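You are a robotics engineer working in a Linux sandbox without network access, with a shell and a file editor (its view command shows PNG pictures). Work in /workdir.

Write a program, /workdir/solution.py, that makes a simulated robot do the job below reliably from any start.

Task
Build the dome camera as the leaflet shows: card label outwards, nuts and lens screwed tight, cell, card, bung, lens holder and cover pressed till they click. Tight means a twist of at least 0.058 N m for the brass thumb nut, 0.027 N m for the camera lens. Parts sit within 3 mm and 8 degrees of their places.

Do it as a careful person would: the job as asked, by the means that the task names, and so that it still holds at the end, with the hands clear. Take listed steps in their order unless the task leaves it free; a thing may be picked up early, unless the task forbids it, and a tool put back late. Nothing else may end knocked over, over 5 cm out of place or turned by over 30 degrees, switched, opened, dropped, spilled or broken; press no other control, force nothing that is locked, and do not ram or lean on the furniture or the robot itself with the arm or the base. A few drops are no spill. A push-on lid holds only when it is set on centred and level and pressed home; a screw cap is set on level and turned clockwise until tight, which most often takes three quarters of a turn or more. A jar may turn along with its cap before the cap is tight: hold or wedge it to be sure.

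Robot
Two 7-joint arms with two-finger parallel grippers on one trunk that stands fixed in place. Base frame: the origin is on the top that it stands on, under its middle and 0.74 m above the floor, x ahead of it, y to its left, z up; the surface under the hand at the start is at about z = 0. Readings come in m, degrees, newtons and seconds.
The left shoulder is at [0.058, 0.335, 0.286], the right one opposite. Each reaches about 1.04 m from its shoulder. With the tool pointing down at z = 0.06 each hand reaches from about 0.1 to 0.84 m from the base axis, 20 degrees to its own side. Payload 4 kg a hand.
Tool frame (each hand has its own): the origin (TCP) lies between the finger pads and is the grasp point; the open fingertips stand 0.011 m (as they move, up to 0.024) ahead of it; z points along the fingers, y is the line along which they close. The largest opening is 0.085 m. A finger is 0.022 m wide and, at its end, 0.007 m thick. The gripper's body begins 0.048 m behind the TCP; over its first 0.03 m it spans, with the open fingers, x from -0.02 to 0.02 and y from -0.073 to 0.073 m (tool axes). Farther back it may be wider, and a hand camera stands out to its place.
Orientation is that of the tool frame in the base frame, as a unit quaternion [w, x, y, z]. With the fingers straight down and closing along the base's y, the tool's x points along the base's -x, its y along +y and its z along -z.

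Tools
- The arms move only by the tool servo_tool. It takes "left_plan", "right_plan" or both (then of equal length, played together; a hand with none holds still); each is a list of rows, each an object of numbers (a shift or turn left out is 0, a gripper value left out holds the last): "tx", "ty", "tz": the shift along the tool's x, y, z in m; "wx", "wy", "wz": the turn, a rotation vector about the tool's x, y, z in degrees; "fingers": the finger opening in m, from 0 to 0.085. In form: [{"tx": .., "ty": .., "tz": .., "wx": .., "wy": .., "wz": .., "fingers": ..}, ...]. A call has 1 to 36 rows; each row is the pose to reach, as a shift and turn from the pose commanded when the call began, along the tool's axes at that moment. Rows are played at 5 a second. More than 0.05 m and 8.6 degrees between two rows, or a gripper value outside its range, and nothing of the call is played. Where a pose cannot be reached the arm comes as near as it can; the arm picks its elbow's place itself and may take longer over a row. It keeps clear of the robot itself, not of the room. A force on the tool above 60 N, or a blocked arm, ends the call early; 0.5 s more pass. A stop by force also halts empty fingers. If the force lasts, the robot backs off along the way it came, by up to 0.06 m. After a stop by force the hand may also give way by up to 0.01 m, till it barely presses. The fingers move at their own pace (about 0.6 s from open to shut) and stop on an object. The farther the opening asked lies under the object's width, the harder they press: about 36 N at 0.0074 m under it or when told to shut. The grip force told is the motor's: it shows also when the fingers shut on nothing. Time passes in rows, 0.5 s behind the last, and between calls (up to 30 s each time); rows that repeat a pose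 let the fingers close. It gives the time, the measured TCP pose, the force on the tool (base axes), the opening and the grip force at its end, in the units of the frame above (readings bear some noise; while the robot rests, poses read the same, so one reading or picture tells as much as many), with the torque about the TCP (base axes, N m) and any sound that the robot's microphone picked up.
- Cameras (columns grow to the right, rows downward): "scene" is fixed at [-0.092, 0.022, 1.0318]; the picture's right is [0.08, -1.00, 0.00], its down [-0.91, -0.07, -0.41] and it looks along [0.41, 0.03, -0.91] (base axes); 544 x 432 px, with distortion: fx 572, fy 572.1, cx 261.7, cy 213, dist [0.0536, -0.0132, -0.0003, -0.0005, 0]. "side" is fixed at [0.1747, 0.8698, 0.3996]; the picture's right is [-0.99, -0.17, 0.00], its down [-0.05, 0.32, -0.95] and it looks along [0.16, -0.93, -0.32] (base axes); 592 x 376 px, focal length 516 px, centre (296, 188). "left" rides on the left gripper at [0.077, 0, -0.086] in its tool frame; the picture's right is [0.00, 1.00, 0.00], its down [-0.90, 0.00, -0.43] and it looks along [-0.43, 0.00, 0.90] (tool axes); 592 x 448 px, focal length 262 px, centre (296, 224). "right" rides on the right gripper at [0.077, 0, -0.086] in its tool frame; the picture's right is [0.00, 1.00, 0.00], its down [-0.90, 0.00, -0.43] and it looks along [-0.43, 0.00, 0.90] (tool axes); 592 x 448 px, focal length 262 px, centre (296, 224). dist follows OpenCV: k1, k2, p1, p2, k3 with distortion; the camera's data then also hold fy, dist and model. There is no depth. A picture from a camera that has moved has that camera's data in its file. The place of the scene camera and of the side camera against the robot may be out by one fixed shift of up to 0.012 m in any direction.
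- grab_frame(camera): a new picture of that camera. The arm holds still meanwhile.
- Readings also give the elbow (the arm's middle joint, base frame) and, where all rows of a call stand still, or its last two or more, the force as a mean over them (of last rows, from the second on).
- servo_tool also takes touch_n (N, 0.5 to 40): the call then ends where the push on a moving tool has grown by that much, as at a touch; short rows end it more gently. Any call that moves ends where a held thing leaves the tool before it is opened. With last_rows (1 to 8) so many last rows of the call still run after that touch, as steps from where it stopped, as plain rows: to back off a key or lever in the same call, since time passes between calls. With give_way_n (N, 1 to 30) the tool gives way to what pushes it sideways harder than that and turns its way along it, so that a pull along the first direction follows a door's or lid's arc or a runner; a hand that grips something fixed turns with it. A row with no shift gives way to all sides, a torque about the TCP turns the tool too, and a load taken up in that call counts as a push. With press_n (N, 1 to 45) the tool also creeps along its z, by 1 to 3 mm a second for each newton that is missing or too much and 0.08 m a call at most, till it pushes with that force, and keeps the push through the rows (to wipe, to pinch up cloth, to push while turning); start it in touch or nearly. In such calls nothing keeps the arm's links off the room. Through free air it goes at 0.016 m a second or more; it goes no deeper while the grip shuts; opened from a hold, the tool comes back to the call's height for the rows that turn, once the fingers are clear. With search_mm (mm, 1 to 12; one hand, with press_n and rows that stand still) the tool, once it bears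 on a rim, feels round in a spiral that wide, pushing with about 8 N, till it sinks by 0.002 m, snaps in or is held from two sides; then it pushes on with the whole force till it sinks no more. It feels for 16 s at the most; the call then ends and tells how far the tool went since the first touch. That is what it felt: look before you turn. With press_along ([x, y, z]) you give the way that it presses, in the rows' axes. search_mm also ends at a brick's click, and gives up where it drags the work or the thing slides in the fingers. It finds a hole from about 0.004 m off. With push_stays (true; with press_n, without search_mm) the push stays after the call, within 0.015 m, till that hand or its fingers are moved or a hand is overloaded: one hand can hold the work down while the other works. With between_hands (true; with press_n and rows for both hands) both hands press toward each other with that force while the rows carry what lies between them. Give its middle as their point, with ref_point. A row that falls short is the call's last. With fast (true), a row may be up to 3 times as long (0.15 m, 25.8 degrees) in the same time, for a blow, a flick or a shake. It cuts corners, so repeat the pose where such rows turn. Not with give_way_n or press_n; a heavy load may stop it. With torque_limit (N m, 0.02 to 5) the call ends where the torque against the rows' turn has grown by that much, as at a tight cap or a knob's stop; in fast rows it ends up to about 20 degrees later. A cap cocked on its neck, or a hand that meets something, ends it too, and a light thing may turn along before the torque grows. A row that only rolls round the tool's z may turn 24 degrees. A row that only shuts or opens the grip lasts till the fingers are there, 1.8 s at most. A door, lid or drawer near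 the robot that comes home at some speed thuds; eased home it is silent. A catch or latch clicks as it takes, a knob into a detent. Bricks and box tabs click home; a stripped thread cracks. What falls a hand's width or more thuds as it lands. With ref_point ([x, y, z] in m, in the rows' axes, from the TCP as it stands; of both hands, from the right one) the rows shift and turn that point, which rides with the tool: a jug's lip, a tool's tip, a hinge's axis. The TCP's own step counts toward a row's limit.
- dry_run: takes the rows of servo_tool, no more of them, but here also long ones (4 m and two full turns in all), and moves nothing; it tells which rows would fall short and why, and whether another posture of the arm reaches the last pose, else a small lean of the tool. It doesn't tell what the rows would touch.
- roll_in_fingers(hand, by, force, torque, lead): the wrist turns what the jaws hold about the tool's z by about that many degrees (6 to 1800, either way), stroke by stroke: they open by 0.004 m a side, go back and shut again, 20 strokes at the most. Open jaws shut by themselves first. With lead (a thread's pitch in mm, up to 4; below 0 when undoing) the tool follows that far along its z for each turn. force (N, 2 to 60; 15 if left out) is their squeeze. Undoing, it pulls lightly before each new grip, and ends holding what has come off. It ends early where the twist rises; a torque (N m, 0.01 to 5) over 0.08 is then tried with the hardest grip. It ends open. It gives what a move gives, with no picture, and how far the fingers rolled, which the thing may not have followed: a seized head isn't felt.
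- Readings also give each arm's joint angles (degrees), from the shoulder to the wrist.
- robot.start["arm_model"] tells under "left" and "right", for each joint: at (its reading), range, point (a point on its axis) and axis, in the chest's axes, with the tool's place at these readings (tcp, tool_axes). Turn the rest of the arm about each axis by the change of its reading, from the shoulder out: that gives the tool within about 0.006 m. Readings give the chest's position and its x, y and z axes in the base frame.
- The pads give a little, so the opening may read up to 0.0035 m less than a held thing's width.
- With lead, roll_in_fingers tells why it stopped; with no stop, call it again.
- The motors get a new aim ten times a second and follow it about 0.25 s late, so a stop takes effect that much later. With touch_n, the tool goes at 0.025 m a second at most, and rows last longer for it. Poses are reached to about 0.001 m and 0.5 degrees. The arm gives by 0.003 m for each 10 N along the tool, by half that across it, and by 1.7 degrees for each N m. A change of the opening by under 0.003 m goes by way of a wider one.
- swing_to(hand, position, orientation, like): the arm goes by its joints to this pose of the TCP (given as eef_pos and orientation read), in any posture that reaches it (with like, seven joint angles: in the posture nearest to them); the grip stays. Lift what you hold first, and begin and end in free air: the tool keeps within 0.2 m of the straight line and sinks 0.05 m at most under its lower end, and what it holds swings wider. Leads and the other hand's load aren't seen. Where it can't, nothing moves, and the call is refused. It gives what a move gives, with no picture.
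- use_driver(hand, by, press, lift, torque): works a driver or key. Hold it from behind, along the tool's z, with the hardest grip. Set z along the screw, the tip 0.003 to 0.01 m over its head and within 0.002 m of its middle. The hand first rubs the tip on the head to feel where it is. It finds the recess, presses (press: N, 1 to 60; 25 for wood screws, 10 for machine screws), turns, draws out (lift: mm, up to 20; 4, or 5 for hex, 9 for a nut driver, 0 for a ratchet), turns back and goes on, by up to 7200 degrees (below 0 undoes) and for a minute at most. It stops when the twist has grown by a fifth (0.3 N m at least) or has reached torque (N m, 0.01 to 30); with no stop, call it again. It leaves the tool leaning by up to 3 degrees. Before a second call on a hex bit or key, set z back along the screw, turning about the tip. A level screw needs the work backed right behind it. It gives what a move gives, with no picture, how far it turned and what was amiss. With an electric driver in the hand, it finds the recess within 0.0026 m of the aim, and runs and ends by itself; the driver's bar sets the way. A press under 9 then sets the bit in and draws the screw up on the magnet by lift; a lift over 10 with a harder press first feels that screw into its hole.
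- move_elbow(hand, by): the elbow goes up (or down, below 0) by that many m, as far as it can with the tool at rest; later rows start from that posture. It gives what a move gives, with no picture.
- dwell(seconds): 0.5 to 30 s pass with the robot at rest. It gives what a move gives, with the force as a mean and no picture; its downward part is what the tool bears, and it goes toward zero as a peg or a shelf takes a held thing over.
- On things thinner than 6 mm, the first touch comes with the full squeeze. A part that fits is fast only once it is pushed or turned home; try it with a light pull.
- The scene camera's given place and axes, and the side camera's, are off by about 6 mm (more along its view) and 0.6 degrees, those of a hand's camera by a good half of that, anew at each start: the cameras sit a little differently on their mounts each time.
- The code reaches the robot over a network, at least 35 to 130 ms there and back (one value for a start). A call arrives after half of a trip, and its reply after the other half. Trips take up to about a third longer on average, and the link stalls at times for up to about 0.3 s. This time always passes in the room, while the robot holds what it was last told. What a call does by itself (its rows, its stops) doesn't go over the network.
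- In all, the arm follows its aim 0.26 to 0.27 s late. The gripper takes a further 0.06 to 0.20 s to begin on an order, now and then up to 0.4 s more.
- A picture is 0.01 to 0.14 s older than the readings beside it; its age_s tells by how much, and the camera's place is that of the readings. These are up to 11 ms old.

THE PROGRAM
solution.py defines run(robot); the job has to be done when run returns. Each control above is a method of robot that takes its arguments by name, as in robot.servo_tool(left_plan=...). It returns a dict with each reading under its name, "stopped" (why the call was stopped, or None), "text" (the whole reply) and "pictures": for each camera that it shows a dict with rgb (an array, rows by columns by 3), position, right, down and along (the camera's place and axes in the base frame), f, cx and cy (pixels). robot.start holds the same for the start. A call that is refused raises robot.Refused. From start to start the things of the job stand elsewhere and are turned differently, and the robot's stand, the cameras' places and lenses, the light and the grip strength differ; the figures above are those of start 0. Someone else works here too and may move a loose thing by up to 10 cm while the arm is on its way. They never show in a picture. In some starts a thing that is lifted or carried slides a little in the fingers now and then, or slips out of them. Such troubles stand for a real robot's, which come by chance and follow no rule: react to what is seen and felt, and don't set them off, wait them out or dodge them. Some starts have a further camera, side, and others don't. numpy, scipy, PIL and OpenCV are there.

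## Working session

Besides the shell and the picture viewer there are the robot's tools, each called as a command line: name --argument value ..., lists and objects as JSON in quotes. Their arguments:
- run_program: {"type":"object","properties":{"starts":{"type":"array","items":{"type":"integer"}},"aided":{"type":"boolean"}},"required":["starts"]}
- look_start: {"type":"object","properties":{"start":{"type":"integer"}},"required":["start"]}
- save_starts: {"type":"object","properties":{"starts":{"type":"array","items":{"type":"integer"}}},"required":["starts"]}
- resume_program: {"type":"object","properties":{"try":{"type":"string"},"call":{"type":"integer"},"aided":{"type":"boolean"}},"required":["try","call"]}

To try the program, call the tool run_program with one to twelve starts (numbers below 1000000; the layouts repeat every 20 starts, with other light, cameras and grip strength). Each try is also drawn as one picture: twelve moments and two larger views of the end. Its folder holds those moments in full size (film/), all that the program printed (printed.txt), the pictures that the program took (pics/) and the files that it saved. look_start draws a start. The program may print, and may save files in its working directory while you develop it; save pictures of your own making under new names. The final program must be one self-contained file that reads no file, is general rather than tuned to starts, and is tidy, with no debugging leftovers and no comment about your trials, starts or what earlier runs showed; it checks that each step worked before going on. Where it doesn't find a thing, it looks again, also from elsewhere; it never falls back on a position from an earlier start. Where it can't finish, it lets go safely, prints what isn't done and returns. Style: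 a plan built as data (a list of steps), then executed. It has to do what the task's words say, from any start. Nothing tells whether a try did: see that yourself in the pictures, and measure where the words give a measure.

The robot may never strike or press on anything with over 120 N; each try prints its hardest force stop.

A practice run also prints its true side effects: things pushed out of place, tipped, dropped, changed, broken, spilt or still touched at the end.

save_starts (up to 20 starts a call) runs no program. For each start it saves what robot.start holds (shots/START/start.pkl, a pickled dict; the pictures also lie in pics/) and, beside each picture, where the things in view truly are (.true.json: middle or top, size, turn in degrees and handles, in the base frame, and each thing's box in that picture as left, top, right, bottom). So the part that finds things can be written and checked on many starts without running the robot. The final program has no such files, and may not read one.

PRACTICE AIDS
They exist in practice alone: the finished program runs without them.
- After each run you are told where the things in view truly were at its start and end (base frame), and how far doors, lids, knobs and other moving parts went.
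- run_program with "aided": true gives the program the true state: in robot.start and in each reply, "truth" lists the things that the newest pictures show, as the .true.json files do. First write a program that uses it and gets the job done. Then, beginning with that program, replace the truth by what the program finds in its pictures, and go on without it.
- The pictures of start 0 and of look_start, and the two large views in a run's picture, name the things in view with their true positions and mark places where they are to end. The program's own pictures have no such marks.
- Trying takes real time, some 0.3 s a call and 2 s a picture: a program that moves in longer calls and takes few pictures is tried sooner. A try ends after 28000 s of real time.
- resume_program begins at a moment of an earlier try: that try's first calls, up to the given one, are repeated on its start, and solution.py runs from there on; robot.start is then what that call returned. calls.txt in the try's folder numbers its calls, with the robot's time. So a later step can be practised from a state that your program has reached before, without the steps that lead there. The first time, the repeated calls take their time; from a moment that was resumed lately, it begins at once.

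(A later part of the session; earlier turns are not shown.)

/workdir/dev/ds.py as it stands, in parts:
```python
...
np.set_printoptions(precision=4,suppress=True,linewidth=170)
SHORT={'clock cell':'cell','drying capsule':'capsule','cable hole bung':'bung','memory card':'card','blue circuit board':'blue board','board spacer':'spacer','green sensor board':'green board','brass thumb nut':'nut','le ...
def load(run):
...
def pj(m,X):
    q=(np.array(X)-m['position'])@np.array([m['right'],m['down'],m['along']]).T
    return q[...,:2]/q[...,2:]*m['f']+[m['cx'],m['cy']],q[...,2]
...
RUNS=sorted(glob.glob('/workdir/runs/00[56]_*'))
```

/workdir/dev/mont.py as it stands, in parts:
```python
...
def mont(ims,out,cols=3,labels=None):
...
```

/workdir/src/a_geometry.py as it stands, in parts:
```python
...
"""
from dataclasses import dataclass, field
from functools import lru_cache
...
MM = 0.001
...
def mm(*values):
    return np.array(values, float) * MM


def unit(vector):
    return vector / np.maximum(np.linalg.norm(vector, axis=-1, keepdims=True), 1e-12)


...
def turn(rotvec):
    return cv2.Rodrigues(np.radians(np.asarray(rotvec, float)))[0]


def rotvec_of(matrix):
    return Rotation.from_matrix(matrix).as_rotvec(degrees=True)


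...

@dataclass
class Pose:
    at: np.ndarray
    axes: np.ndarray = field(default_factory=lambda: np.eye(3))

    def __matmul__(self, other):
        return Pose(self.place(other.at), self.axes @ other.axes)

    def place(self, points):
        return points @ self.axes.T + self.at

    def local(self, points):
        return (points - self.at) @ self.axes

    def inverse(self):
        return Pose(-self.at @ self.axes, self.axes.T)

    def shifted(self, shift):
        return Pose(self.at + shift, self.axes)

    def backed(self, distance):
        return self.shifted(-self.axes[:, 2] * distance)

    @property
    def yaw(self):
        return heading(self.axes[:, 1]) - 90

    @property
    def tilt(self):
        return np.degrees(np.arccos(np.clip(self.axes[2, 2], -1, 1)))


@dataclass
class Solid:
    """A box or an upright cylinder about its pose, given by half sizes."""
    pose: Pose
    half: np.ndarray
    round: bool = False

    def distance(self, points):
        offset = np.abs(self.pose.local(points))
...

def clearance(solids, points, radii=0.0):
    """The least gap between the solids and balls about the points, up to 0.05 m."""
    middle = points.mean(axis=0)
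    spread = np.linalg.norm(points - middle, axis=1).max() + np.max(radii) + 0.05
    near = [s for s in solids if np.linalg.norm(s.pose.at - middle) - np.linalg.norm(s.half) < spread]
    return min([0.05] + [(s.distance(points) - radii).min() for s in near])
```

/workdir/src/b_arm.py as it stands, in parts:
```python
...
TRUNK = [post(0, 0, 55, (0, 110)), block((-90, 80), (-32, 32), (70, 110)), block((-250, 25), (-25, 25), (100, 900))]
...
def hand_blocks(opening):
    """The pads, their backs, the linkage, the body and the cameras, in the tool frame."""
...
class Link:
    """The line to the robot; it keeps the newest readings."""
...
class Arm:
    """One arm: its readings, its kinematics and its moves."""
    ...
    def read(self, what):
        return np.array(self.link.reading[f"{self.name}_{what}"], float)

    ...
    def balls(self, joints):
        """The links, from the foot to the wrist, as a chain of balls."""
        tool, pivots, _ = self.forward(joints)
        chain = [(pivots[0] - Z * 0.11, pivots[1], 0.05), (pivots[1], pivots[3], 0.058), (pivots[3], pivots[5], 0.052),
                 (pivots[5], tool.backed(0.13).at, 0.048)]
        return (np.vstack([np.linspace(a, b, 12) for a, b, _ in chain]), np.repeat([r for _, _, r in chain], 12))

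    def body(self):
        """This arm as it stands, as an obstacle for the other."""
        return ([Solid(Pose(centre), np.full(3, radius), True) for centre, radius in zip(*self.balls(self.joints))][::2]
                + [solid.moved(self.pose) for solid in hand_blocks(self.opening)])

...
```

View /workdir/v/a.png

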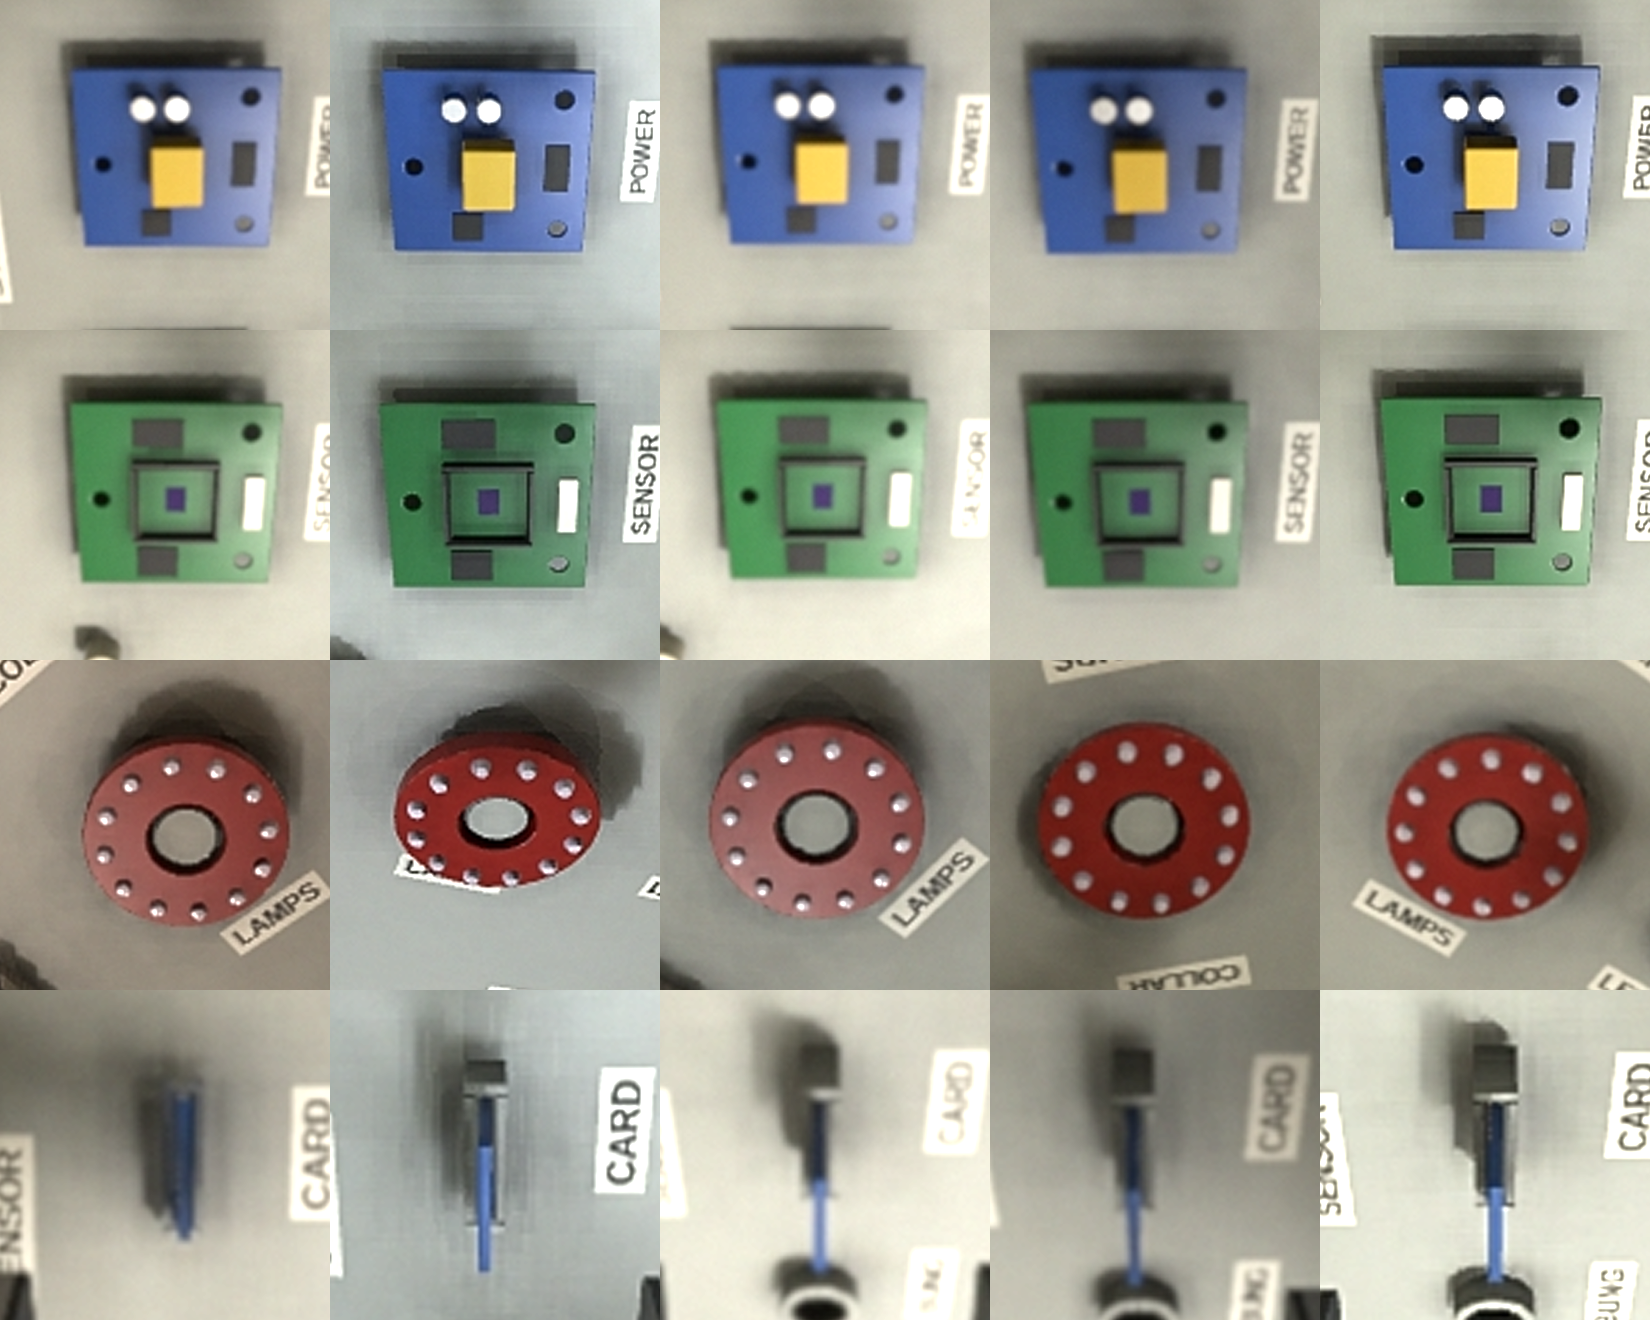

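```bash
cd /workdir && python - <<'E'
import re
s=open('src/a_geometry.py').read()
old=s[s.index('@dataclass\nclass Solid'):s.index('def clearance')]
new='''@dataclass
class Solid:
    """A box or a cylinder about its pose, given by half sizes. A cylinder may have a bore."""
    pose: Pose
    half: np.ndarray
    round: bool = False
    paint: str = ""
    bore: float = 0.0

    def distance(self, points):
        offset = np.abs(self.pose.local(points))
        over = offset - self.half
        if self.round:
            radius = np.hypot(offset[:, 0], offset[:, 1])
            over = np.c_[np.maximum(radius - self.half[0], self.bore - radius if self.bore else -1), over[:, 2]]
        return np.linalg.norm(np.maximum(over, 0), axis=1) + np.minimum(over.max(axis=1), 0)

    def moved(self, pose):
        return replace(self, pose=pose @ self.pose)

    def corners(self):
        around = circle(12)[:, :2] if self.round else product((-1, 1), (-1, 1))
        return self.pose.place(np.array([(x, y, z) for x, y in around for z in (-1, 1)]) * self.half)


def circle(count):
    angles = np.arange(count) * 2 * np.pi / count
    return np.c_[np.cos(angles), np.sin(angles), np.zeros(count)]


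def block(xs, ys, zs, paint=""):
    ends = np.sort(mm(xs, ys, zs))
    return Solid(Pose(ends.mean(axis=1)), np.ptp(ends, axis=1) / 2, False, paint)


def post(x, y, radius, zs, paint="", bore=0):
    return Solid(Pose(mm(x, y, np.mean(zs))), mm(radius, radius, np.ptp(zs) / 2), True, paint, bore * MM)


'''
s=s.replace(old,new).replace('import dataclass, field','import dataclass, field, replace')
open('src/a_geometry.py','w').write(s)
E
cat > src/c_kit.py <<'E'


# ---------------------------------------------------------------- the kit

MAT_Z = 0.008
STUDS = ((-20, -20), (-20, 20), (21, 0))

# Each paint's log brightness against the mat and its log red and log blue over green, then their spreads.
PAINTS = {
    "white": ((0.25, 0.00, -0.05), (0.45, 0.12, 0.14)),
    "metal": ((0.20, 0.02, -0.10), (0.70, 0.15, 0.20)),
    "grey": ((-0.35, 0.00, 0.08), (0.35, 0.10, 0.10)),
    "slate": ((-0.85, 0.00, 0.08), (0.40, 0.12, 0.12)),
    "black": ((-1.35, 0.00, 0.05), (0.50, 0.15, 0.15)),
    "glass": ((-0.60, -0.20, 0.50), (0.70, 0.20, 0.30)),
    "purple": ((-0.30, 0.45, 0.80), (0.60, 0.25, 0.30)),
    "orange": ((0.35, 0.75, -0.70), (0.60, 0.22, 0.40)),
    "brass": ((-0.10, 0.25, -1.10), (0.70, 0.15, 0.50)),
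    "yellow": ((0.20, 0.20, -0.90), (0.60, 0.15, 0.40)),
    "red": ((-0.20, 1.00, 0.00), (0.60, 0.45, 0.20)),
    "blue": ((-0.10, -0.45, 0.65), (0.60, 0.25, 0.25)),
    "green": ((-0.40, -0.70, -0.45), (0.60, 0.35, 0.20)),
}


def trace(piece):
    """Points on a piece's edges with the edges' directions; the piece lies left of its top edges."""
    points, ways = [], []
    if piece.round:
        for radius, sense in [(piece.half[0], 1)] + [(piece.bore, -1)] * (piece.bore > 0):
            spokes = circle(int(np.clip(radius / MM * 3, 10, 60)))
            points += [spokes * radius + Z * end * piece.half[2] for end in (1, -1)]
            ways += [np.cross(Z, spokes) * sense] * 2
    else:
        for way, side, up in ((X, Y, Z), (Y, -X, Z), (Z, X, Y)):
            count = int(min(np.abs(piece.half @ way) / MM * 0.8, 12))
            steps = (np.arange(count)[:, None] + 0.5) / max(count, 1) * 2 - 1
            for across, end in product((1, -1), (1, -1)):
                points.append((steps * way + across * side + end * up) * piece.half)
                ways.append(np.tile(-across * way, (count, 1)))
    return piece.pose.place(np.vstack(points)), np.vstack(ways) @ piece.pose.axes.T


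def coat(piece):
    """Points spread over a piece's faces, with their normals."""
    if piece.round:
        count = int(np.clip(piece.half[0] / MM * 1.6, 6, 30))
        radii = [(piece.half[0] + piece.bore) / 2] if piece.bore else [piece.half[0] * 0.3, piece.half[0] * 0.7]
        faces = [(circle(count) * radius + Z * end * piece.half[2], Z * end) for radius in radii for end in (1, -1)]
        levels = [level for level in (-0.55, 0, 0.55) if piece.half[2] > (0.004 if level else 0.002)]
        faces += [(circle(count) * piece.half[0] + Z * level * piece.half[2], circle(count)) for level in levels]
    else:
        grid = np.array(list(product((-0.7, 0, 0.7), (-0.7, 0, 0.7), (1,))))
        faces = [(np.roll(grid * [1, 1, end], axis, 1) * piece.half, np.roll(Z * end, axis))
                 for axis in range(3) for end in (1, -1) if np.roll(piece.half, -axis)[:2].min() > 0.0015]
    return (piece.pose.place(np.vstack([points for points, _ in faces] + [np.empty((0, 3))])),
            np.vstack([np.broadcast_to(normal, points.shape) for points, normal in faces] + [np.empty((0, 3))]))


class Kind:
    """A kind of part: its pieces about the middle of its foot, and how many the kit holds."""

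    def __init__(self, name, pieces, count=1):
        self.name, self.pieces, self.count = name, pieces, count
        corners = np.vstack([piece.corners() for piece in pieces])
        self.height, self.radius = corners[:, 2].max(), np.abs(corners[:, :2]).max()
        self.round = all(piece.round for piece in pieces)
        traces, coats = [trace(piece) for piece in pieces], [coat(piece) for piece in pieces]
        self.edges, self.ways = (np.vstack(column) for column in zip(*traces))
        self.bright = np.concatenate([(points[:, 2] > piece.corners()[:, 2].max() - 1e-6) & (piece.paint == "white")
                                      for piece, (points, _) in zip(pieces, traces)])
        self.skin, self.normals = (np.vstack(column) for column in zip(*coats))
        self.paints = np.repeat([PAINTS[piece.paint] for piece in pieces], [len(points) for points, _ in coats], axis=0)


@dataclass(eq=False)
class Part:
    kind: Kind
    pose: Pose
    score: float = 0.0

    @property
    def middle(self):
        return self.pose.place(Z * self.kind.height / 2)

    def solids(self):
        return [piece.moved(self.pose) for piece in self.kind.pieces]


def board(paint, *fittings):
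    return [block((-28, 28), (-28, 28), (0, 1.6), paint), *fittings] + [post(x, y, 2.5, (1.6, 1.61), "black") for x, y in STUDS]


BASE = Kind("base", [post(0, 0, 62.2, (13, 21.4), "white", 60.2), post(6, -45.3, 9.7, (13, 22.4), "black", 7.6),
                     post(6, 45.3, 9.1, (13, 22.4), "white", 7.1), post(45.2, -22.2, 10, (13, 22.4), "white", 6.2),
                     block((-49.5, -43.7), (-14.4, 14.4), (13, 27.7), "metal")]
            + [post(x, y, 4.4, (13, 19), "white") for x, y in STUDS] + [post(x, y, 1.9, (19, 43), "metal") for x, y in STUDS])
CELL = Kind("cell", [post(0, 0, 7, (0, 25), "purple"), post(0, 0, 5.5, (25, 25.3), "metal")])
CAPSULE = Kind("capsule", [post(0, 0, 6.5, (0, 24), "orange")])
BUNG = Kind("bung", [post(0, 0, 5.8, (0, 9), "grey"), post(0, 0, 9.5, (9, 19), "grey")])
CARD = Kind("card", [block((-1.05, 1.05), (-12, 12), (0, 32), "blue"), block((-1.15, -1.05), (-9, 9), (14, 29), "white")])
BLUE_BOARD = Kind("blue board", board("blue", block((-7, 7), (-9, 9), (1.6, 11), "yellow"),
                                      block((-23, -17), (-6, 6), (1.6, 2.6), "slate")))
SPACER = Kind("spacer", [post(0, 0, 6, (0, 12), "white", 2.3)], 3)
GREEN_BOARD = Kind("green board", board("green", block((-25, -20), (-8, 8), (1.6, 4.6), "white"),
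                                        *(block(xs, ys, (1.6, 5.6), "black") for edge in ((10.5, 12), (-12, -10.5))
                                          for xs, ys in ((edge, (-12, 12)), ((-12, 12), edge)))))
NUT = Kind("nut", [post(0, 0, 6.75, (0, 10), "brass", 2.2)], 3)
HOLDER = Kind("lens holder", [block((-10, 10), (-10, 10), (0, 10), "black"), post(0, 0, 9, (10, 20), "black", 6.5)])
RING = Kind("lamp ring", [post(0, 0, 25, (0, 4), "red", 9.5)])
LENS = Kind("lens", [post(0, 0, 6, (0, 7), "black"), post(0, 0, 10, (7, 20.5), "black"),
                     post(0, 0, 8.6, (20.5, 21), "metal", 7), post(0, 0, 7, (20.5, 20.9), "glass")])
COLLAR = Kind("collar", [post(0, 0, 15.5, (0, 18), "slate", 11)])
COVER = Kind("cover", [post(0, 0, 66, (0, 35), "white"), post(0, 0, 27, (50, 70), "slate")])
SCATTERED = (CELL, CAPSULE, BUNG, SPACER, NUT, HOLDER, LENS, COLLAR)
E
cat > src/d_vision.py <<'E'


# ---------------------------------------------------------------- seeing

RAY_STEPS = np.r_[0.5:6:0.9, 7:40:2.5] * MM


def unhidden(pieces, points, eye):
    """Which of the points the eye sees past the pieces."""
    rays = (points[:, None] + unit(eye - points)[:, None] * RAY_STEPS[:, None]).reshape(-1, 3)
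    inside = np.any([piece.distance(rays) < -0.0001 for piece in pieces], axis=0)
    return ~inside.reshape(len(points), -1).any(axis=1)


def outline(kind, eye, covering=()):
    """The edges that an eye in the part's frame sees: points, directions, and which have a bright face to their left."""
    points, ways = [kind.edges], [kind.ways]
    for piece in kind.pieces:
        count = int(piece.half[2] / MM * 0.8)
        toward = (eye - piece.pose.at) * [1, 1, 0]
        if piece.round and count and np.linalg.norm(toward) > 1.5 * piece.half[0]:
            angle = np.degrees(np.arccos(piece.half[0] / np.linalg.norm(toward)))
            levels = ((np.arange(count)[:, None] + 0.5) / count * 2 - 1) * Z * piece.half[2]
            points += [piece.pose.at + turn(Z * side * angle) @ unit(toward) * piece.half[0] + levels for side in (1, -1)]
            ways += [np.tile(Z, (count, 1))] * 2
    points, ways = np.vstack(points), np.vstack(ways)
    seen = unhidden(kind.pieces + list(covering), points, eye)
    return points[seen], ways[seen], np.r_[kind.bright, np.zeros(len(points) - len(kind.bright), bool)][seen]


def lookup(image, pixels, smooth=cv2.INTER_LINEAR):
    return cv2.remap(image, np.ascontiguousarray(pixels, np.float32), None, smooth, borderMode=cv2.BORDER_CONSTANT)


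class Camera:
    """What is learnt about a hand camera: how it sits on its mount, and its colour cast."""

    def __init__(self):
        self.offset = Pose(np.zeros(3))
        self.cast = None


class View:
    """One picture, with the solids that hide some of it."""

    def __init__(self, picture, camera, hiding):
        self.camera, self.focus = camera, picture["f"]
        self.centre = np.array([picture["cx"], picture["cy"]]) - 0.5
        self.mount = Pose(np.array(picture["position"]), np.array([picture[key] for key in ("right", "down", "along")]).T)
        rgb = picture["rgb"].astype(np.float32)
        self.free = np.zeros(rgb.shape[:2], np.float32)
        self.free[3:-3, 3:-3] = 1
        for solid in hiding:
            self.hide(solid)
        self.tones = cv2.GaussianBlur(np.sqrt(rgb + 8), (0, 0), 0.7)
        self.grain = self.edge_field()
        self.colours = self.colour_field(cv2.GaussianBlur(rgb, (0, 0), 0.7))

    @property
    def pose(self):
        return self.mount @ self.camera.offset

    def pixels(self, local):
        return local[..., :2] / np.maximum(local[..., 2:], 0.005) * self.focus + self.centre

    def project(self, points):
        return self.pixels(self.pose.local(points))

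    def hide(self, solid):
        corners = self.pose.local(solid.corners())
        points = np.linspace(corners[:, None], corners[None], 6).reshape(-1, 3)
        pixels = self.pixels(points[points[:, 2] > 0.012])
        if len(pixels):
            cv2.fillConvexPoly(self.free, cv2.convexHull(pixels.round().astype(np.int32)), 0)

    def edge_field(self):
        """The edges' directions as doubled angles, of length near 1 where an edge is clear."""
        across, down = (cv2.Sobel(self.tones, -1, *order, ksize=3, scale=0.125) for order in ((1, 0), (0, 1)))
        xx, yy, xy = ((a * b).mean(axis=2) for a, b in ((across, across), (down, down), (across, down)))
        return np.dstack([yy - xx, -2 * xy]) / (xx + yy + 0.15 ** 2)[..., None]

    def colour_field(self, rgb):
        """Colours as in PAINTS. The mat is grey, and the table is about as blue as the mat."""
        if self.camera.cast is None:
            seen = rgb[self.free > 0]
            plain = seen[(np.ptp(seen, axis=1) < 0.3 * seen[:, 1]) & (seen[:, 1] > np.median(seen[:, 1]))]
            self.camera.cast = np.median(plain / plain[:, 1:2], axis=0)
        logs = np.log(rgb / self.camera.cast + 8)
        blue = np.clip(rgb[::2, ::2, 2] / self.camera.cast[2], 0, 255).astype(np.uint8)
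        known = self.free[::2, ::2]
        filling = cv2.GaussianBlur(blue * known, (0, 0), 8) / (cv2.GaussianBlur(known, (0, 0), 8) + 1e-6)
        light = cv2.medianBlur(np.where(known > 0, blue, filling).astype(np.uint8), 45)
        light = np.log(cv2.resize(light, rgb.shape[1::-1]) + np.float32(8))
        return np.dstack([logs.max(axis=2) - light, logs[..., 0] - logs[..., 1], logs[..., 2] - logs[..., 1]])

    def directions(self, points, ways):
        return unit(self.project(points + ways * 1e-4) - self.project(points))

    def match(self, part, shifts, covering=()):
        """For each shift of the part: how well its edges and its colours fit, and how much of it is in the picture."""
        kind, back = part.kind, part.pose.inverse()
        eye, covering = back.place(self.pose.at), [solid.moved(back) for solid in covering]
        points, ways, _ = outline(kind, eye, covering)
        facing = np.flatnonzero(np.sum(unit(eye - kind.skin) * kind.normals, axis=1) > 0.25)
        facing = facing[unhidden(kind.pieces + covering, kind.skin[facing], eye)]
        if not len(points) or not len(facing):
            return np.zeros((3, len(shifts)))
        points, ways = part.pose.place(points), ways @ part.pose.axes.T
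        x, y = self.directions(points, ways).T
        pixels = self.project(points + shifts[:, None])
        free = lookup(self.free, pixels)
        edges = np.sum(lookup(self.grain, pixels) * np.c_[x * x - y * y, 2 * x * y], axis=2)
        pixels = self.project(part.pose.place(kind.skin[facing]) + shifts[:, None])
        shade = np.outer(0.6 * (np.clip(kind.normals[facing] @ part.pose.axes[2], 0, 1) - 1), X)
        misfit = np.sum(((lookup(self.colours, pixels) - kind.paints[facing, 0] - shade) / kind.paints[facing, 1]) ** 2, axis=2)
        shown = lookup(self.free, pixels)
        return np.array([(edges * free).sum(axis=1) / (free.sum(axis=1) + 1),
                         (shown / (1 + (misfit / 4) ** 2)).sum(axis=1) / (shown.sum(axis=1) + 1), free.mean(axis=1)])

    def find_edges(self, part, reach, covering=()):
        """The part's edge points, each with the picture's nearest edge across it: normal, place along it and weight."""
        back = part.pose.inverse()
        local, ways, bright = outline(part.kind, back.place(self.pose.at), [solid.moved(back) for solid in covering])
        points = part.pose.place(local)
        pixels = self.project(points)
        normals = self.directions(points, ways @ part.pose.axes.T) @ np.array([[0, -1], [1, 0]])
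        steps = np.arange(-reach - 1, reach + 1.01, 0.25)
        tones = lookup(self.tones, pixels[:, None] + steps[:, None] * normals[:, None], cv2.INTER_CUBIC)
        rise, steps = tones[:, 4:] - tones[:, :-4], steps[2:-2]
        strength = np.where((bright & (part.pose.tilt < 40))[:, None], rise.mean(axis=2), np.sqrt((rise ** 2).mean(axis=2)))
        before, here, after = strength[:, :-2], strength[:, 1:-1], strength[:, 2:]
        peaks = np.where((here >= before) & (here >= after), np.maximum(here, 0), 0)
        best = np.arange(len(points)), (np.sqrt(peaks) * np.exp(-0.5 * (steps[1:-1] / reach) ** 2)).argmax(axis=1)
        finer = np.clip(0.5 * (before - after) / np.minimum(before - 2 * here + after, -1e-6), -0.5, 0.5)
        found = np.sum(pixels * normals, axis=1) + steps[1:-1][best[1]] + 0.25 * finer[best]
        return local, normals, found, np.clip(peaks[best] / 0.4, 0, 1) * (lookup(self.free, pixels[None])[0] > 0.99)


def nudged(part, change, axes=np.eye(3)):
    """The part shifted (mm) and turned about its middle, both in the given axes."""
    spin = turn(axes @ change[3:])
    return Part(part.kind, Pose(part.middle + axes @ change[:3] * MM + spin @ (part.pose.at - part.middle), spin @ part.pose.axes))


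def align(views, part, spread, axes=np.eye(3), reaches=(3, 2, 1.5), covering=(), camera=None):
    """Moves the part, by about the spread at most, till its outline lies on the pictures' edges.

    If a camera is given, its place on its mount is fitted as well.
    """
    spread = np.r_[spread, [3, 3, 3, 0.4, 0.4, 0.4] if camera else []]
    loose = spread > 0
    first = camera.offset if camera else None

    def attempt(values):
        change = np.zeros(len(spread))
        change[loose] = values * spread[loose]
        if camera:
            camera.offset = first @ Pose(change[6:9] * MM, turn(change[9:]))
        return nudged(part, change[:6], axes)

    def misses(values, found):
        pose = attempt(values).pose
        return np.concatenate([(np.sum(view.project(pose.place(points)) * normals, axis=1) - places) * weights
                               for view, (points, normals, places, weights) in zip(views, found)] + [0.3 * values])

    values = np.zeros(loose.sum())
    for reach in reaches:
        found = [view.find_edges(attempt(values), reach, covering) for view in views]
        values = least_squares(misses, values, args=(found,), loss="cauchy", f_scale=reach / 3, max_nfev=8, xtol=1e-3).x
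    return attempt(values)


def rate(views, part, shifts=np.zeros((1, 3)), covering=()):
    """How well the part, at each shift, agrees with the views that show it: from 0 to 1."""
    edges, colours, shown = np.stack([view.match(part, shifts, covering) for view in views], axis=1)
    weights = np.clip(shown * 2 - 0.7, 0, 1)
    return (np.maximum(edges, 0) * colours * weights).sum(axis=0) / np.maximum(weights.sum(axis=0), 0.7)


def spots(reach, step):
    steps = np.arange(-round(reach / step), round(reach / step) + 1) * step
    return np.array(list(product(steps, steps, [0])))


def best_shift(views, part, shifts, covering=()):
    scores = rate(views, part, shifts, covering)
    return Part(part.kind, part.pose.shifted(shifts[scores.argmax()]), scores.max())


def find_base(views):
    """The base, wherever it stands in front of the robot."""
    tiles = product(np.arange(0.2, 0.45, 0.1), np.arange(-0.3, 0.35, 0.1))
    base = max((best_shift(views, Part(BASE, Pose(np.array([x, y, 0]))), spots(0.05, 0.0025)) for x, y in tiles),
               key=lambda part: part.score)
    return best_shift(views, base, spots(0.003, 0.001))


def calibrate(views, camera, base):
    """Fits the camera's place on its mount together with the base's pose, as this arm reads it."""
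    trials = []
    for depth in (-6, -3, 0, 3, 6):
        camera.offset = Pose(Z * depth * MM)
        trials.append((np.mean([rate([view], base, spots(0.005, 0.001)).max() for view in views]), depth))
    camera.offset = Pose(Z * max(trials)[1] * MM)
    for reaches in ((6, 5, 4), (3, 2, 1.5, 1.5)):
        base = align(views, base, (5, 5, 1, 0, 0, 2), reaches=reaches, camera=camera)
    base.score = rate(views, base)[0]
    return base
E
cat > dev/vx.py <<'E'
import time
from ds import *
import ds
for f in sorted(glob.glob('/workdir/src/*.py')): exec(compile(open(f).read().replace('from dataclasses','from dataclasses'),f,'exec'),globals())
KN={'cell':CELL,'capsule':CAPSULE,'bung':BUNG,'card':CARD,'blue board':BLUE_BOARD,'spacer':SPACER,'green board':GREEN_BOARD,'nut':NUT,'holder':HOLDER,'ring':RING,'lens':LENS,'collar':COLLAR,'cover':COVER}
class FR:
    def __init__(s,start): s.start=start
def arms_of(start):
    l=Link(FR(start));A={h:Arm(l,h,list) for h in('left','right')};A['left'].other=A['right'];A['right'].other=A['left'];return l,A
def mkview(m,l,A,cam,extra=()):
    l.reading=m['reading'];a=A[m['camera']]
    c,r=a.balls(a.joints)
    hid=[s.moved(a.pose) for s in hand_blocks(a.opening)[:9]]+[Solid(Pose(x),np.full(3,y),True) for x,y in zip(c[:30:2],r[:30:2])]+a.other.body()+TRUNK+list(extra)
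    v=View(dict(m,rgb=ds.rgb(m)),cam,hid);v.m=m;v.tool=a.pose;return v
def show(v,parts,X,half,size,gain=1.5,covering=()):
    u=v.project(np.array(X));h=half/v.pose.local(np.array(X))[2]*v.focus;s=size/(2*h)
    M=np.array([[s,0,size/2-s*u[0]],[0,s,size/2-s*u[1]]])
    im=np.clip(cv2.warpAffine(cv2.imread(v.m['file']),M,(size,size),flags=cv2.INTER_CUBIC)*gain,0,255).astype(np.uint8)
    for p in parts:
        pts=outline(p.kind,p.pose.local(v.pose.at),[c.moved(p.pose.inverse()) for c in covering])[0];px=v.project(p.pose.place(pts));fr=lookup(v.free,px[None])[0]
        for q,f in zip(px@M[:,:2].T+M[:,2],fr): cv2.circle(im,tuple(np.round(q).astype(int).tolist()),1,(0,0,255) if f>.99 else (255,0,0),-1)
    return im
E
cat > dev/t1.py <<'E'
from vx import *
out={};ims=[]
for r in RUNS:
    s,ms=load(r);l,A=arms_of(s);cams={h:Camera() for h in A};t=time.time()
    ring=[t for m in ms for t in m['truth'] if t['name'].startswith('night')][0]['centre'];b=np.array([ring[0]-.01,ring[1]+.135,0])
    vs=[mkview(m,l,A,cams[m['camera']]) for m in ms if m['tag']=='first']
    base=find_base(vs);print(r[-7:],'find',((base.pose.at-b)*1e3).round(1),round(base.score,2),'%.1fs'%(time.time()-t),[c.cast for c in cams.values()])
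    for h in A:
        t=time.time();vs=[mkview(m,l,A,cams[h]) for m in ms if m['tag']=='calib' and m['camera']==h]
        B=calibrate(vs,cams[h],base);o=cams[h].offset
        print('   ',h,len(vs),((B.pose.at-b)*1e3).round(2),'yaw %.2f'%B.pose.yaw,round(B.score,2),(o.at*1e3).round(1),rotvec_of(o.axes).round(2),'%.1fs'%(time.time()-t))
        out[r,h]=(o.at,o.axes,cams[h].cast,B.pose.at,B.pose.axes,b)
        if len(ims)<2: ims.append(show(vs[-1],[B],B.middle,.085,800))
pickle.dump(out,open('/workdir/v/cal.pkl','wb'));mont(ims,'/workdir/v/a.png',2)
E
cd dev && python t1.py
```

```text
start13 find [2.5 4.  0. ] 0.5 6.7s [array([1.0295, 1.    , 0.9012], dtype=float32), array([1.0774, 1.    , 0.8758], dtype=float32)]
    left 4 [1.76 2.33 0.98] yaw 4.23 0.31 [-6.3 -0.8 -2.9] [-0.23  1.67 -3.6 ] 2.0s
    right 4 [ 1.9   1.8  -3.96] yaw -10.03 0.31 [11.4 -1.2  4. ] [-0.19 -4.33  9.14] 2.0s
_start6 find [0.  2.5 0. ] 0.49 7.5s [array([0.9652, 1.    , 0.9671], dtype=float32), array([0.9757, 1.    , 0.966 ], dtype=float32)]
    left 4 [-0.05  0.74  2.6 ] yaw 0.24 0.64 [ 0.5 -1.2 -2.7] [-0.04  0.3  -0.34] 1.9s
    right 3 [ 0.6   1.46 -0.02] yaw 0.22 0.63 [-3.  -0.6 -3. ] [-0.43  0.34 -0.09] 1.4s
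_start0 find [2.5 1.5 0. ] 0.5 7.4s [array([1.0171, 1.    , 0.9121], dtype=float32), array([0.9997, 1.    , 0.9221], dtype=float32)]
    left 4 [0.04 0.1  2.21] yaw 0.32 0.59 [-0.1  1.  -7.7] [ 0.38  0.23 -0.27] 1.5s
    right 4 [ 1.2  -0.87 -0.26] yaw 0.14 0.61 [ 1.5 -0.1  4.7] [ 0.38 -0.03 -0.09] 1.9s
start10 find [ 0.  -2.5  0. ] 0.39 6.0s [array([1.0162, 1.    , 0.9135], dtype=float32), array([1.0253, 1.    , 0.8771], dtype=float32)]
    left 3 [ 0.6  -2.18  1.18] yaw -7.10 0.28 [ 6.9 -2.1  5.5] [-0.3  -1.98  6.72] 1.1s
    right 4 [ 1.36 -1.24  0.2 ] yaw 0.14 0.61 [1.5 2.5 3.2] [ 0.25  0.12 -0.04] 1.4s
start12 find [ 1.5 -1.5  0. ] 0.51 6.3s [array([0.9995, 1.    , 0.9082], dtype=float32), array([1.0148, 1.    , 0.8913], dtype=float32)]
    left 4 [-0.16 -0.11  2.44] yaw 0.46 0.63 [-2.6 -1.5  0.4] [-0.01  0.28 -0.45] 1.7s
    right 4 [-1.45 -0.73 -0.51] yaw 0.13 0.6 [-1.5  0.6 -5.2] [ 0.45  0.19 -0.04] 1.5s
start16 find [2.5 2.5 0. ] 0.5 6.8s [array([1.0122, 1.    , 0.9146], dtype=float32), array([1.   , 1.   , 0.896], dtype=float32)]
    left 4 [-0.26  0.91 -0.67] yaw 1.93 0.42 [ 0.5 -0.7 -3.8] [-0.55 -0.65 -1.35] 1.8s
    right 4 [1.11 0.53 0.11] yaw 0.06 0.62 [-2.4  1.4 -2.6] [ 0.53  0.02 -0.04] 1.4s
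start17 find [ 0. -4.  0.] 0.54 6.1s [array([1.0479, 1.    , 0.8587], dtype=float32), array([1.0263, 1.    , 0.8838], dtype=float32)]
    left 4 [ 0.2  -0.44  1.16] yaw -1.29 0.56 [ 2.7  0.  -2.3] [-0.47 -0.01  1.84] 1.8s
    right 4 [ 0.31 -2.61 -1.53] yaw -5.73 0.35 [ 8.2 -1.9  2.3] [-0.59 -2.33  5.17] 2.0s
start19 find [-1. -4.  0.] 0.42 7.2s [array([0.9786, 1.    , 0.9315], dtype=float32), array([1.0154, 1.    , 0.889 ], dtype=float32)]
    left 4 [ 0.9  -2.19  2.89] yaw -7.73 0.37 [ 9.2  0.3 -5.2] [-0.16 -2.95  7.03] 2.0s
    right 4 [-1.25 -3.19 -0.67] yaw -5.91 0.31 [ 8.5 -1.1  1.3] [-0.18 -2.41  5.69] 2.1s
_start3 find [ 1.5 -3.5  0. ] 0.4 7.0s [array([1.0529, 1.    , 0.8905], dtype=float32), array([1.0764, 1.    , 0.8734], dtype=float32)]
    left 4 [ 1.14 -1.87  1.04] yaw -2.85 0.34 [4.5 0.8 1.2] [ 0.48 -1.67  1.91] 1.7s
    right 3 [ 0.77 -1.06 -0.2 ] yaw 0.14 0.6 [ 1.4  1.8 -6.3] [ 0.23  0.12 -0.28] 1.5s
_start7 find [2. 3. 0.] 0.39 6.4s [array([1.0549, 1.    , 0.9186], dtype=float32), array([1.0413, 1.    , 0.9162], dtype=float32)]
    left 4 [-0.23  1.82 -1.83] yaw 5.35 0.39 [-7.2 -1.1  0.6] [-0.25  2.04 -4.67] 1.6s
    right 4 [0.49 1.27 0.17] yaw 0.00 0.6 [-1.1 -2.  -8.7] [ 0.36 -0.27  0.04] 1.6s
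```

```bash
cd /workdir && python - <<'E'
s=open('src/d_vision.py').read()
old=s[s.index('def calibrate'):]
new='''def calibrate(views, camera, base):
    """Fits the camera's place on its mount together with the base's pose, as this arm reads it."""
    trials = []
    for depth in np.arange(-9, 10, 3) * MM:
        camera.offset = Pose(Z * depth)
        seen = [best_shift([view], base, spots(0.012, 0.0012)) for view in views]
        trials.append((sum(part.score for part in seen), depth, [view.project(part.middle) for view, part in zip(views, seen)]))
    _, depth, pixels = max(trials, key=lambda trial: trial[0])

    def misses(values):
        camera.offset = Pose(np.r_[values[:2] * MM, depth])
        return np.ravel([view.project(base.middle + mm(*values[2:], 0)) - pixel for view, pixel in zip(views, pixels)])

    values = least_squares(misses, np.zeros(4), loss="soft_l1").x
    camera.offset, base = Pose(np.r_[values[:2] * MM, depth]), nudged(base, np.r_[values[2:], 0, 0, 0, 0])
    for spread, reaches in (((1, 1, 1, 0, 0, 0), (3, 3, 2)), ((1, 1, 1, 0, 0, 1), (2, 1.5, 1.5))):
        base = align(views, base, spread, reaches=reaches, camera=camera)
    base.score = rate(views, base)[0]
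    return base
'''
open('src/d_vision.py','w').write(s.replace(old,new))
E
cd dev && python t1.py | grep -v find
```

```text
    left 4 [0.06 0.19 2.71] yaw 0.35 0.6 [-3.6 -0.5 -6.4] [ 0.18  0.05 -0.46] 2.6s
    right 4 [-1.31 -0.5  -0.16] yaw -0.29 0.6 [-3.7 -1.7 -1.6] [ 0.17 -0.18  0.24] 2.6s
    left 4 [-0.05  0.74  2.6 ] yaw 0.21 0.64 [ 0.5 -1.2 -2.7] [-0.04  0.3  -0.33] 2.7s
    right 3 [ 0.6   1.46 -0.  ] yaw 0.17 0.63 [-2.9 -0.6 -3. ] [-0.42  0.31 -0.04] 1.6s
    left 4 [0.03 0.1  2.22] yaw 0.32 0.59 [-0.2  1.  -7.7] [ 0.38  0.23 -0.27] 2.2s
    right 4 [ 1.2  -0.87 -0.26] yaw 0.15 0.61 [ 1.5 -0.1  4.7] [ 0.37 -0.02 -0.1 ] 2.2s
    left 3 [ 0.58 -0.23  2.74] yaw 0.48 0.58 [ 2.5 -2.1 -1.1] [ 0.07  0.32 -0.05] 1.9s
    right 4 [ 1.36 -1.24  0.2 ] yaw 0.15 0.61 [1.5 2.5 3.2] [ 0.25  0.12 -0.05] 2.4s
    left 4 [-0.17 -0.11  2.43] yaw 0.47 0.63 [-2.6 -1.5  0.4] [-0.02  0.28 -0.46] 2.7s
    right 4 [-1.44 -0.73 -0.52] yaw 0.13 0.6 [-1.5  0.6 -5.2] [ 0.44  0.19 -0.03] 2.1s
    left 4 [0.33 0.04 2.55] yaw -0.15 0.62 [-1.9  2.2 -6.4] [-0.22 -0.28  0.29] 2.2s
    right 4 [1.11 0.53 0.11] yaw 0.06 0.62 [-2.5  1.4 -2.6] [ 0.52  0.03 -0.03] 2.4s
    left 4 [ 0.   -0.06  2.4 ] yaw 0.58 0.6 [ 2.6  2.  -3.9] [ 0.06  0.18 -0.03] 2.6s
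    right 4 [ 0.93 -0.18 -0.02] yaw 0.19 0.62 [3.3 1.  0.6] [ 0.15  0.27 -0.21] 2.7s
    left 4 [-0.03 -0.09  1.98] yaw 0.23 0.6 [ 1.  -1.  -6.1] [ 0.13  0.39 -0.23] 2.8s
    right 4 [-0.93  0.49  0.24] yaw 0.28 0.61 [ 4.5 -0.5 -0.1] [ 0.12  0.14 -0.05] 3.0s
    left 4 [0.39 0.16 2.57] yaw 0.33 0.6 [ 0.1 -1.3 -7. ] [ 0.01 -0.44 -0.35] 2.6s
    right 3 [ 0.77 -1.06 -0.23] yaw 0.14 0.6 [ 1.4  1.8 -6.2] [ 0.24  0.12 -0.28] 2.0s
    left 4 [0.07 0.4  2.51] yaw 0.60 0.62 [-2.9  2.4 -4.3] [ 0.3   0.13 -0.47] 2.4s
    right 4 [0.49 1.28 0.17] yaw -0.07 0.6 [-1.  -1.9 -8.7] [ 0.36 -0.3   0.11] 2.3s
```

View /workdir/v/a.png

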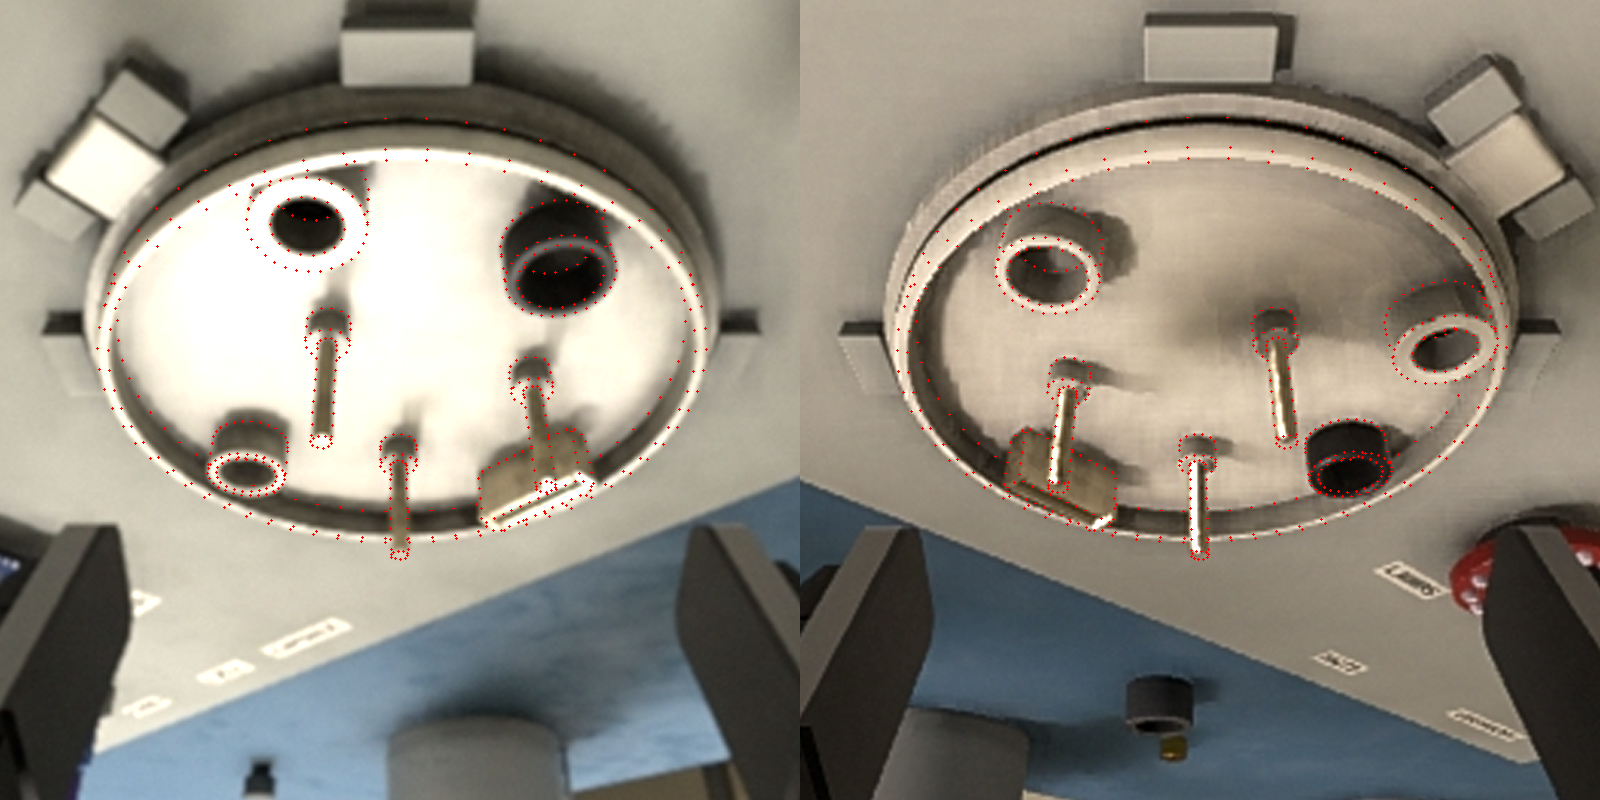

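```bash
cd /workdir/dev && cat >> vx.py <<'E'
def dataset(r,cal={}):
    if not cal: cal.update(pickle.load(open('/workdir/v/cal.pkl','rb')))
    s,ms=load(r);l,A=arms_of(s);cams={};B={}
    for h in A:
        at,ax,cast,bp,ba,b=cal[r,h];cams[h]=Camera();cams[h].offset=Pose(at,ax);cams[h].cast=cast;B[h]=Pose(bp,ba)
    return ms,l,A,cams,B,b
E
cat > t2.py <<'E'
from vx import *
ims={};col={};R={}
for r in RUNS:
    ms,l,A,cams,B,b=dataset(r)
    for m in ms:
        if not m['tag'].startswith('close') or m['tag'] in('close cover',): continue
        ts=[t for t in m['truth'] if t['name']==m['tag'][6:]]
        if not ts or SHORT.get(ts[0]['name']) not in KN: continue
        t=min(ts,key=lambda t:np.linalg.norm(pj(m,t['centre'])[0]-[296,215]))
        if t['tilt']: continue
        k=KN[SHORT[t['name']]];h=m['camera'];v=mkview(m,l,A,cams[h])
        z=t['foot_top_z'][0];z=0.0083 if 0.007<z<.01 else z
        p=Part(k,Pose(np.r_[t['centre'][:2],z]+B[h].at-b,turn(Z*(t['yaw'] if k is HOLDER else 0))));p0=p
        p=best_shift([v],p,spots(.003,.0005));p=align([v],p,(2,2,0,0,0,0 if k.round else 3))
        e,c,sh=v.match(p,np.zeros((1,3)))[:,0]
        R.setdefault(k.name,[]).append(np.r_[(p.pose.at-p0.pose.at)[:2]*1e3,e,c,((p.pose.at-p0.pose.at)@v.tool.axes)[0]*1e3])
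        ims.setdefault(k.name,[]).append(show(v,[p],p.middle,max(k.radius*1.5,k.height*.75),200))
        eye=p.pose.local(v.pose.at);f=np.flatnonzero(np.sum(unit(eye-k.skin)*k.normals,1)>.25);f=f[unhidden(k.pieces,k.skin[f],eye)]
        cs=lookup(v.colours,v.project(p.pose.place(k.skin[f]))[None])[0]
        for i,cc in zip(f,cs):
            name=[n for n,x in PAINTS.items() if np.allclose(x,k.paints[i])][0];col.setdefault((name,k.name,k.normals[i,2]>.5),[]).append(cc)
for k,v in R.items(): v=np.array(v);print(k.ljust(12),len(v),'mean',v.mean(0).round(2),'sd',v.std(0).round(2),'min',v.min(0)[2:4].round(2))
for k in sorted(col): c=np.array(col[k]);print(k,np.median(c,0).round(2),(np.diff(np.percentile(c,[10,90],axis=0),axis=0)[0]/2.56).round(2))
L=[]
for k,v in ims.items(): L+=(v*4)[:4]
mont(L,'/workdir/v/a.png',8)
E
python t2.py
```

```text
Traceback (most recent call last):
  File "/workdir/dev/t2.py", line 14, in <module>
    p=best_shift([v],p,spots(.003,.0005));p=align([v],p,(2,2,0,0,0,0 if k.round else 3))
  File "/workdir/src/d_vision.py", line 186, in best_shift
    scores = rate(views, part, shifts, covering)
  File "/workdir/src/d_vision.py", line 175, in rate
    edges, colours, shown = np.stack([view.match(part, shifts, covering) for view in views], axis=1)
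                                      ~~~~~~~~~~^^^^^^^^^^^^^^^^^^^^^^^^
  File "/workdir/src/d_vision.py", line 105, in match
    facing = facing[unhidden(kind.pieces + covering, kind.skin[facing], eye)]
                    ~~~~~~~~^^^^^^^^^^^^^^^^^^^^^^^^^^^^^^^^^^^^^^^^^^^^^^^^
  File "/workdir/src/d_vision.py", line 12, in unhidden
    return ~inside.reshape(len(points), -1).any(axis=1)
            ~~~~~~~~~~~~~~^^^^^^^^^^^^^^^^^
ValueError: cannot reshape array of size 0 into shape (0,newaxis)
```

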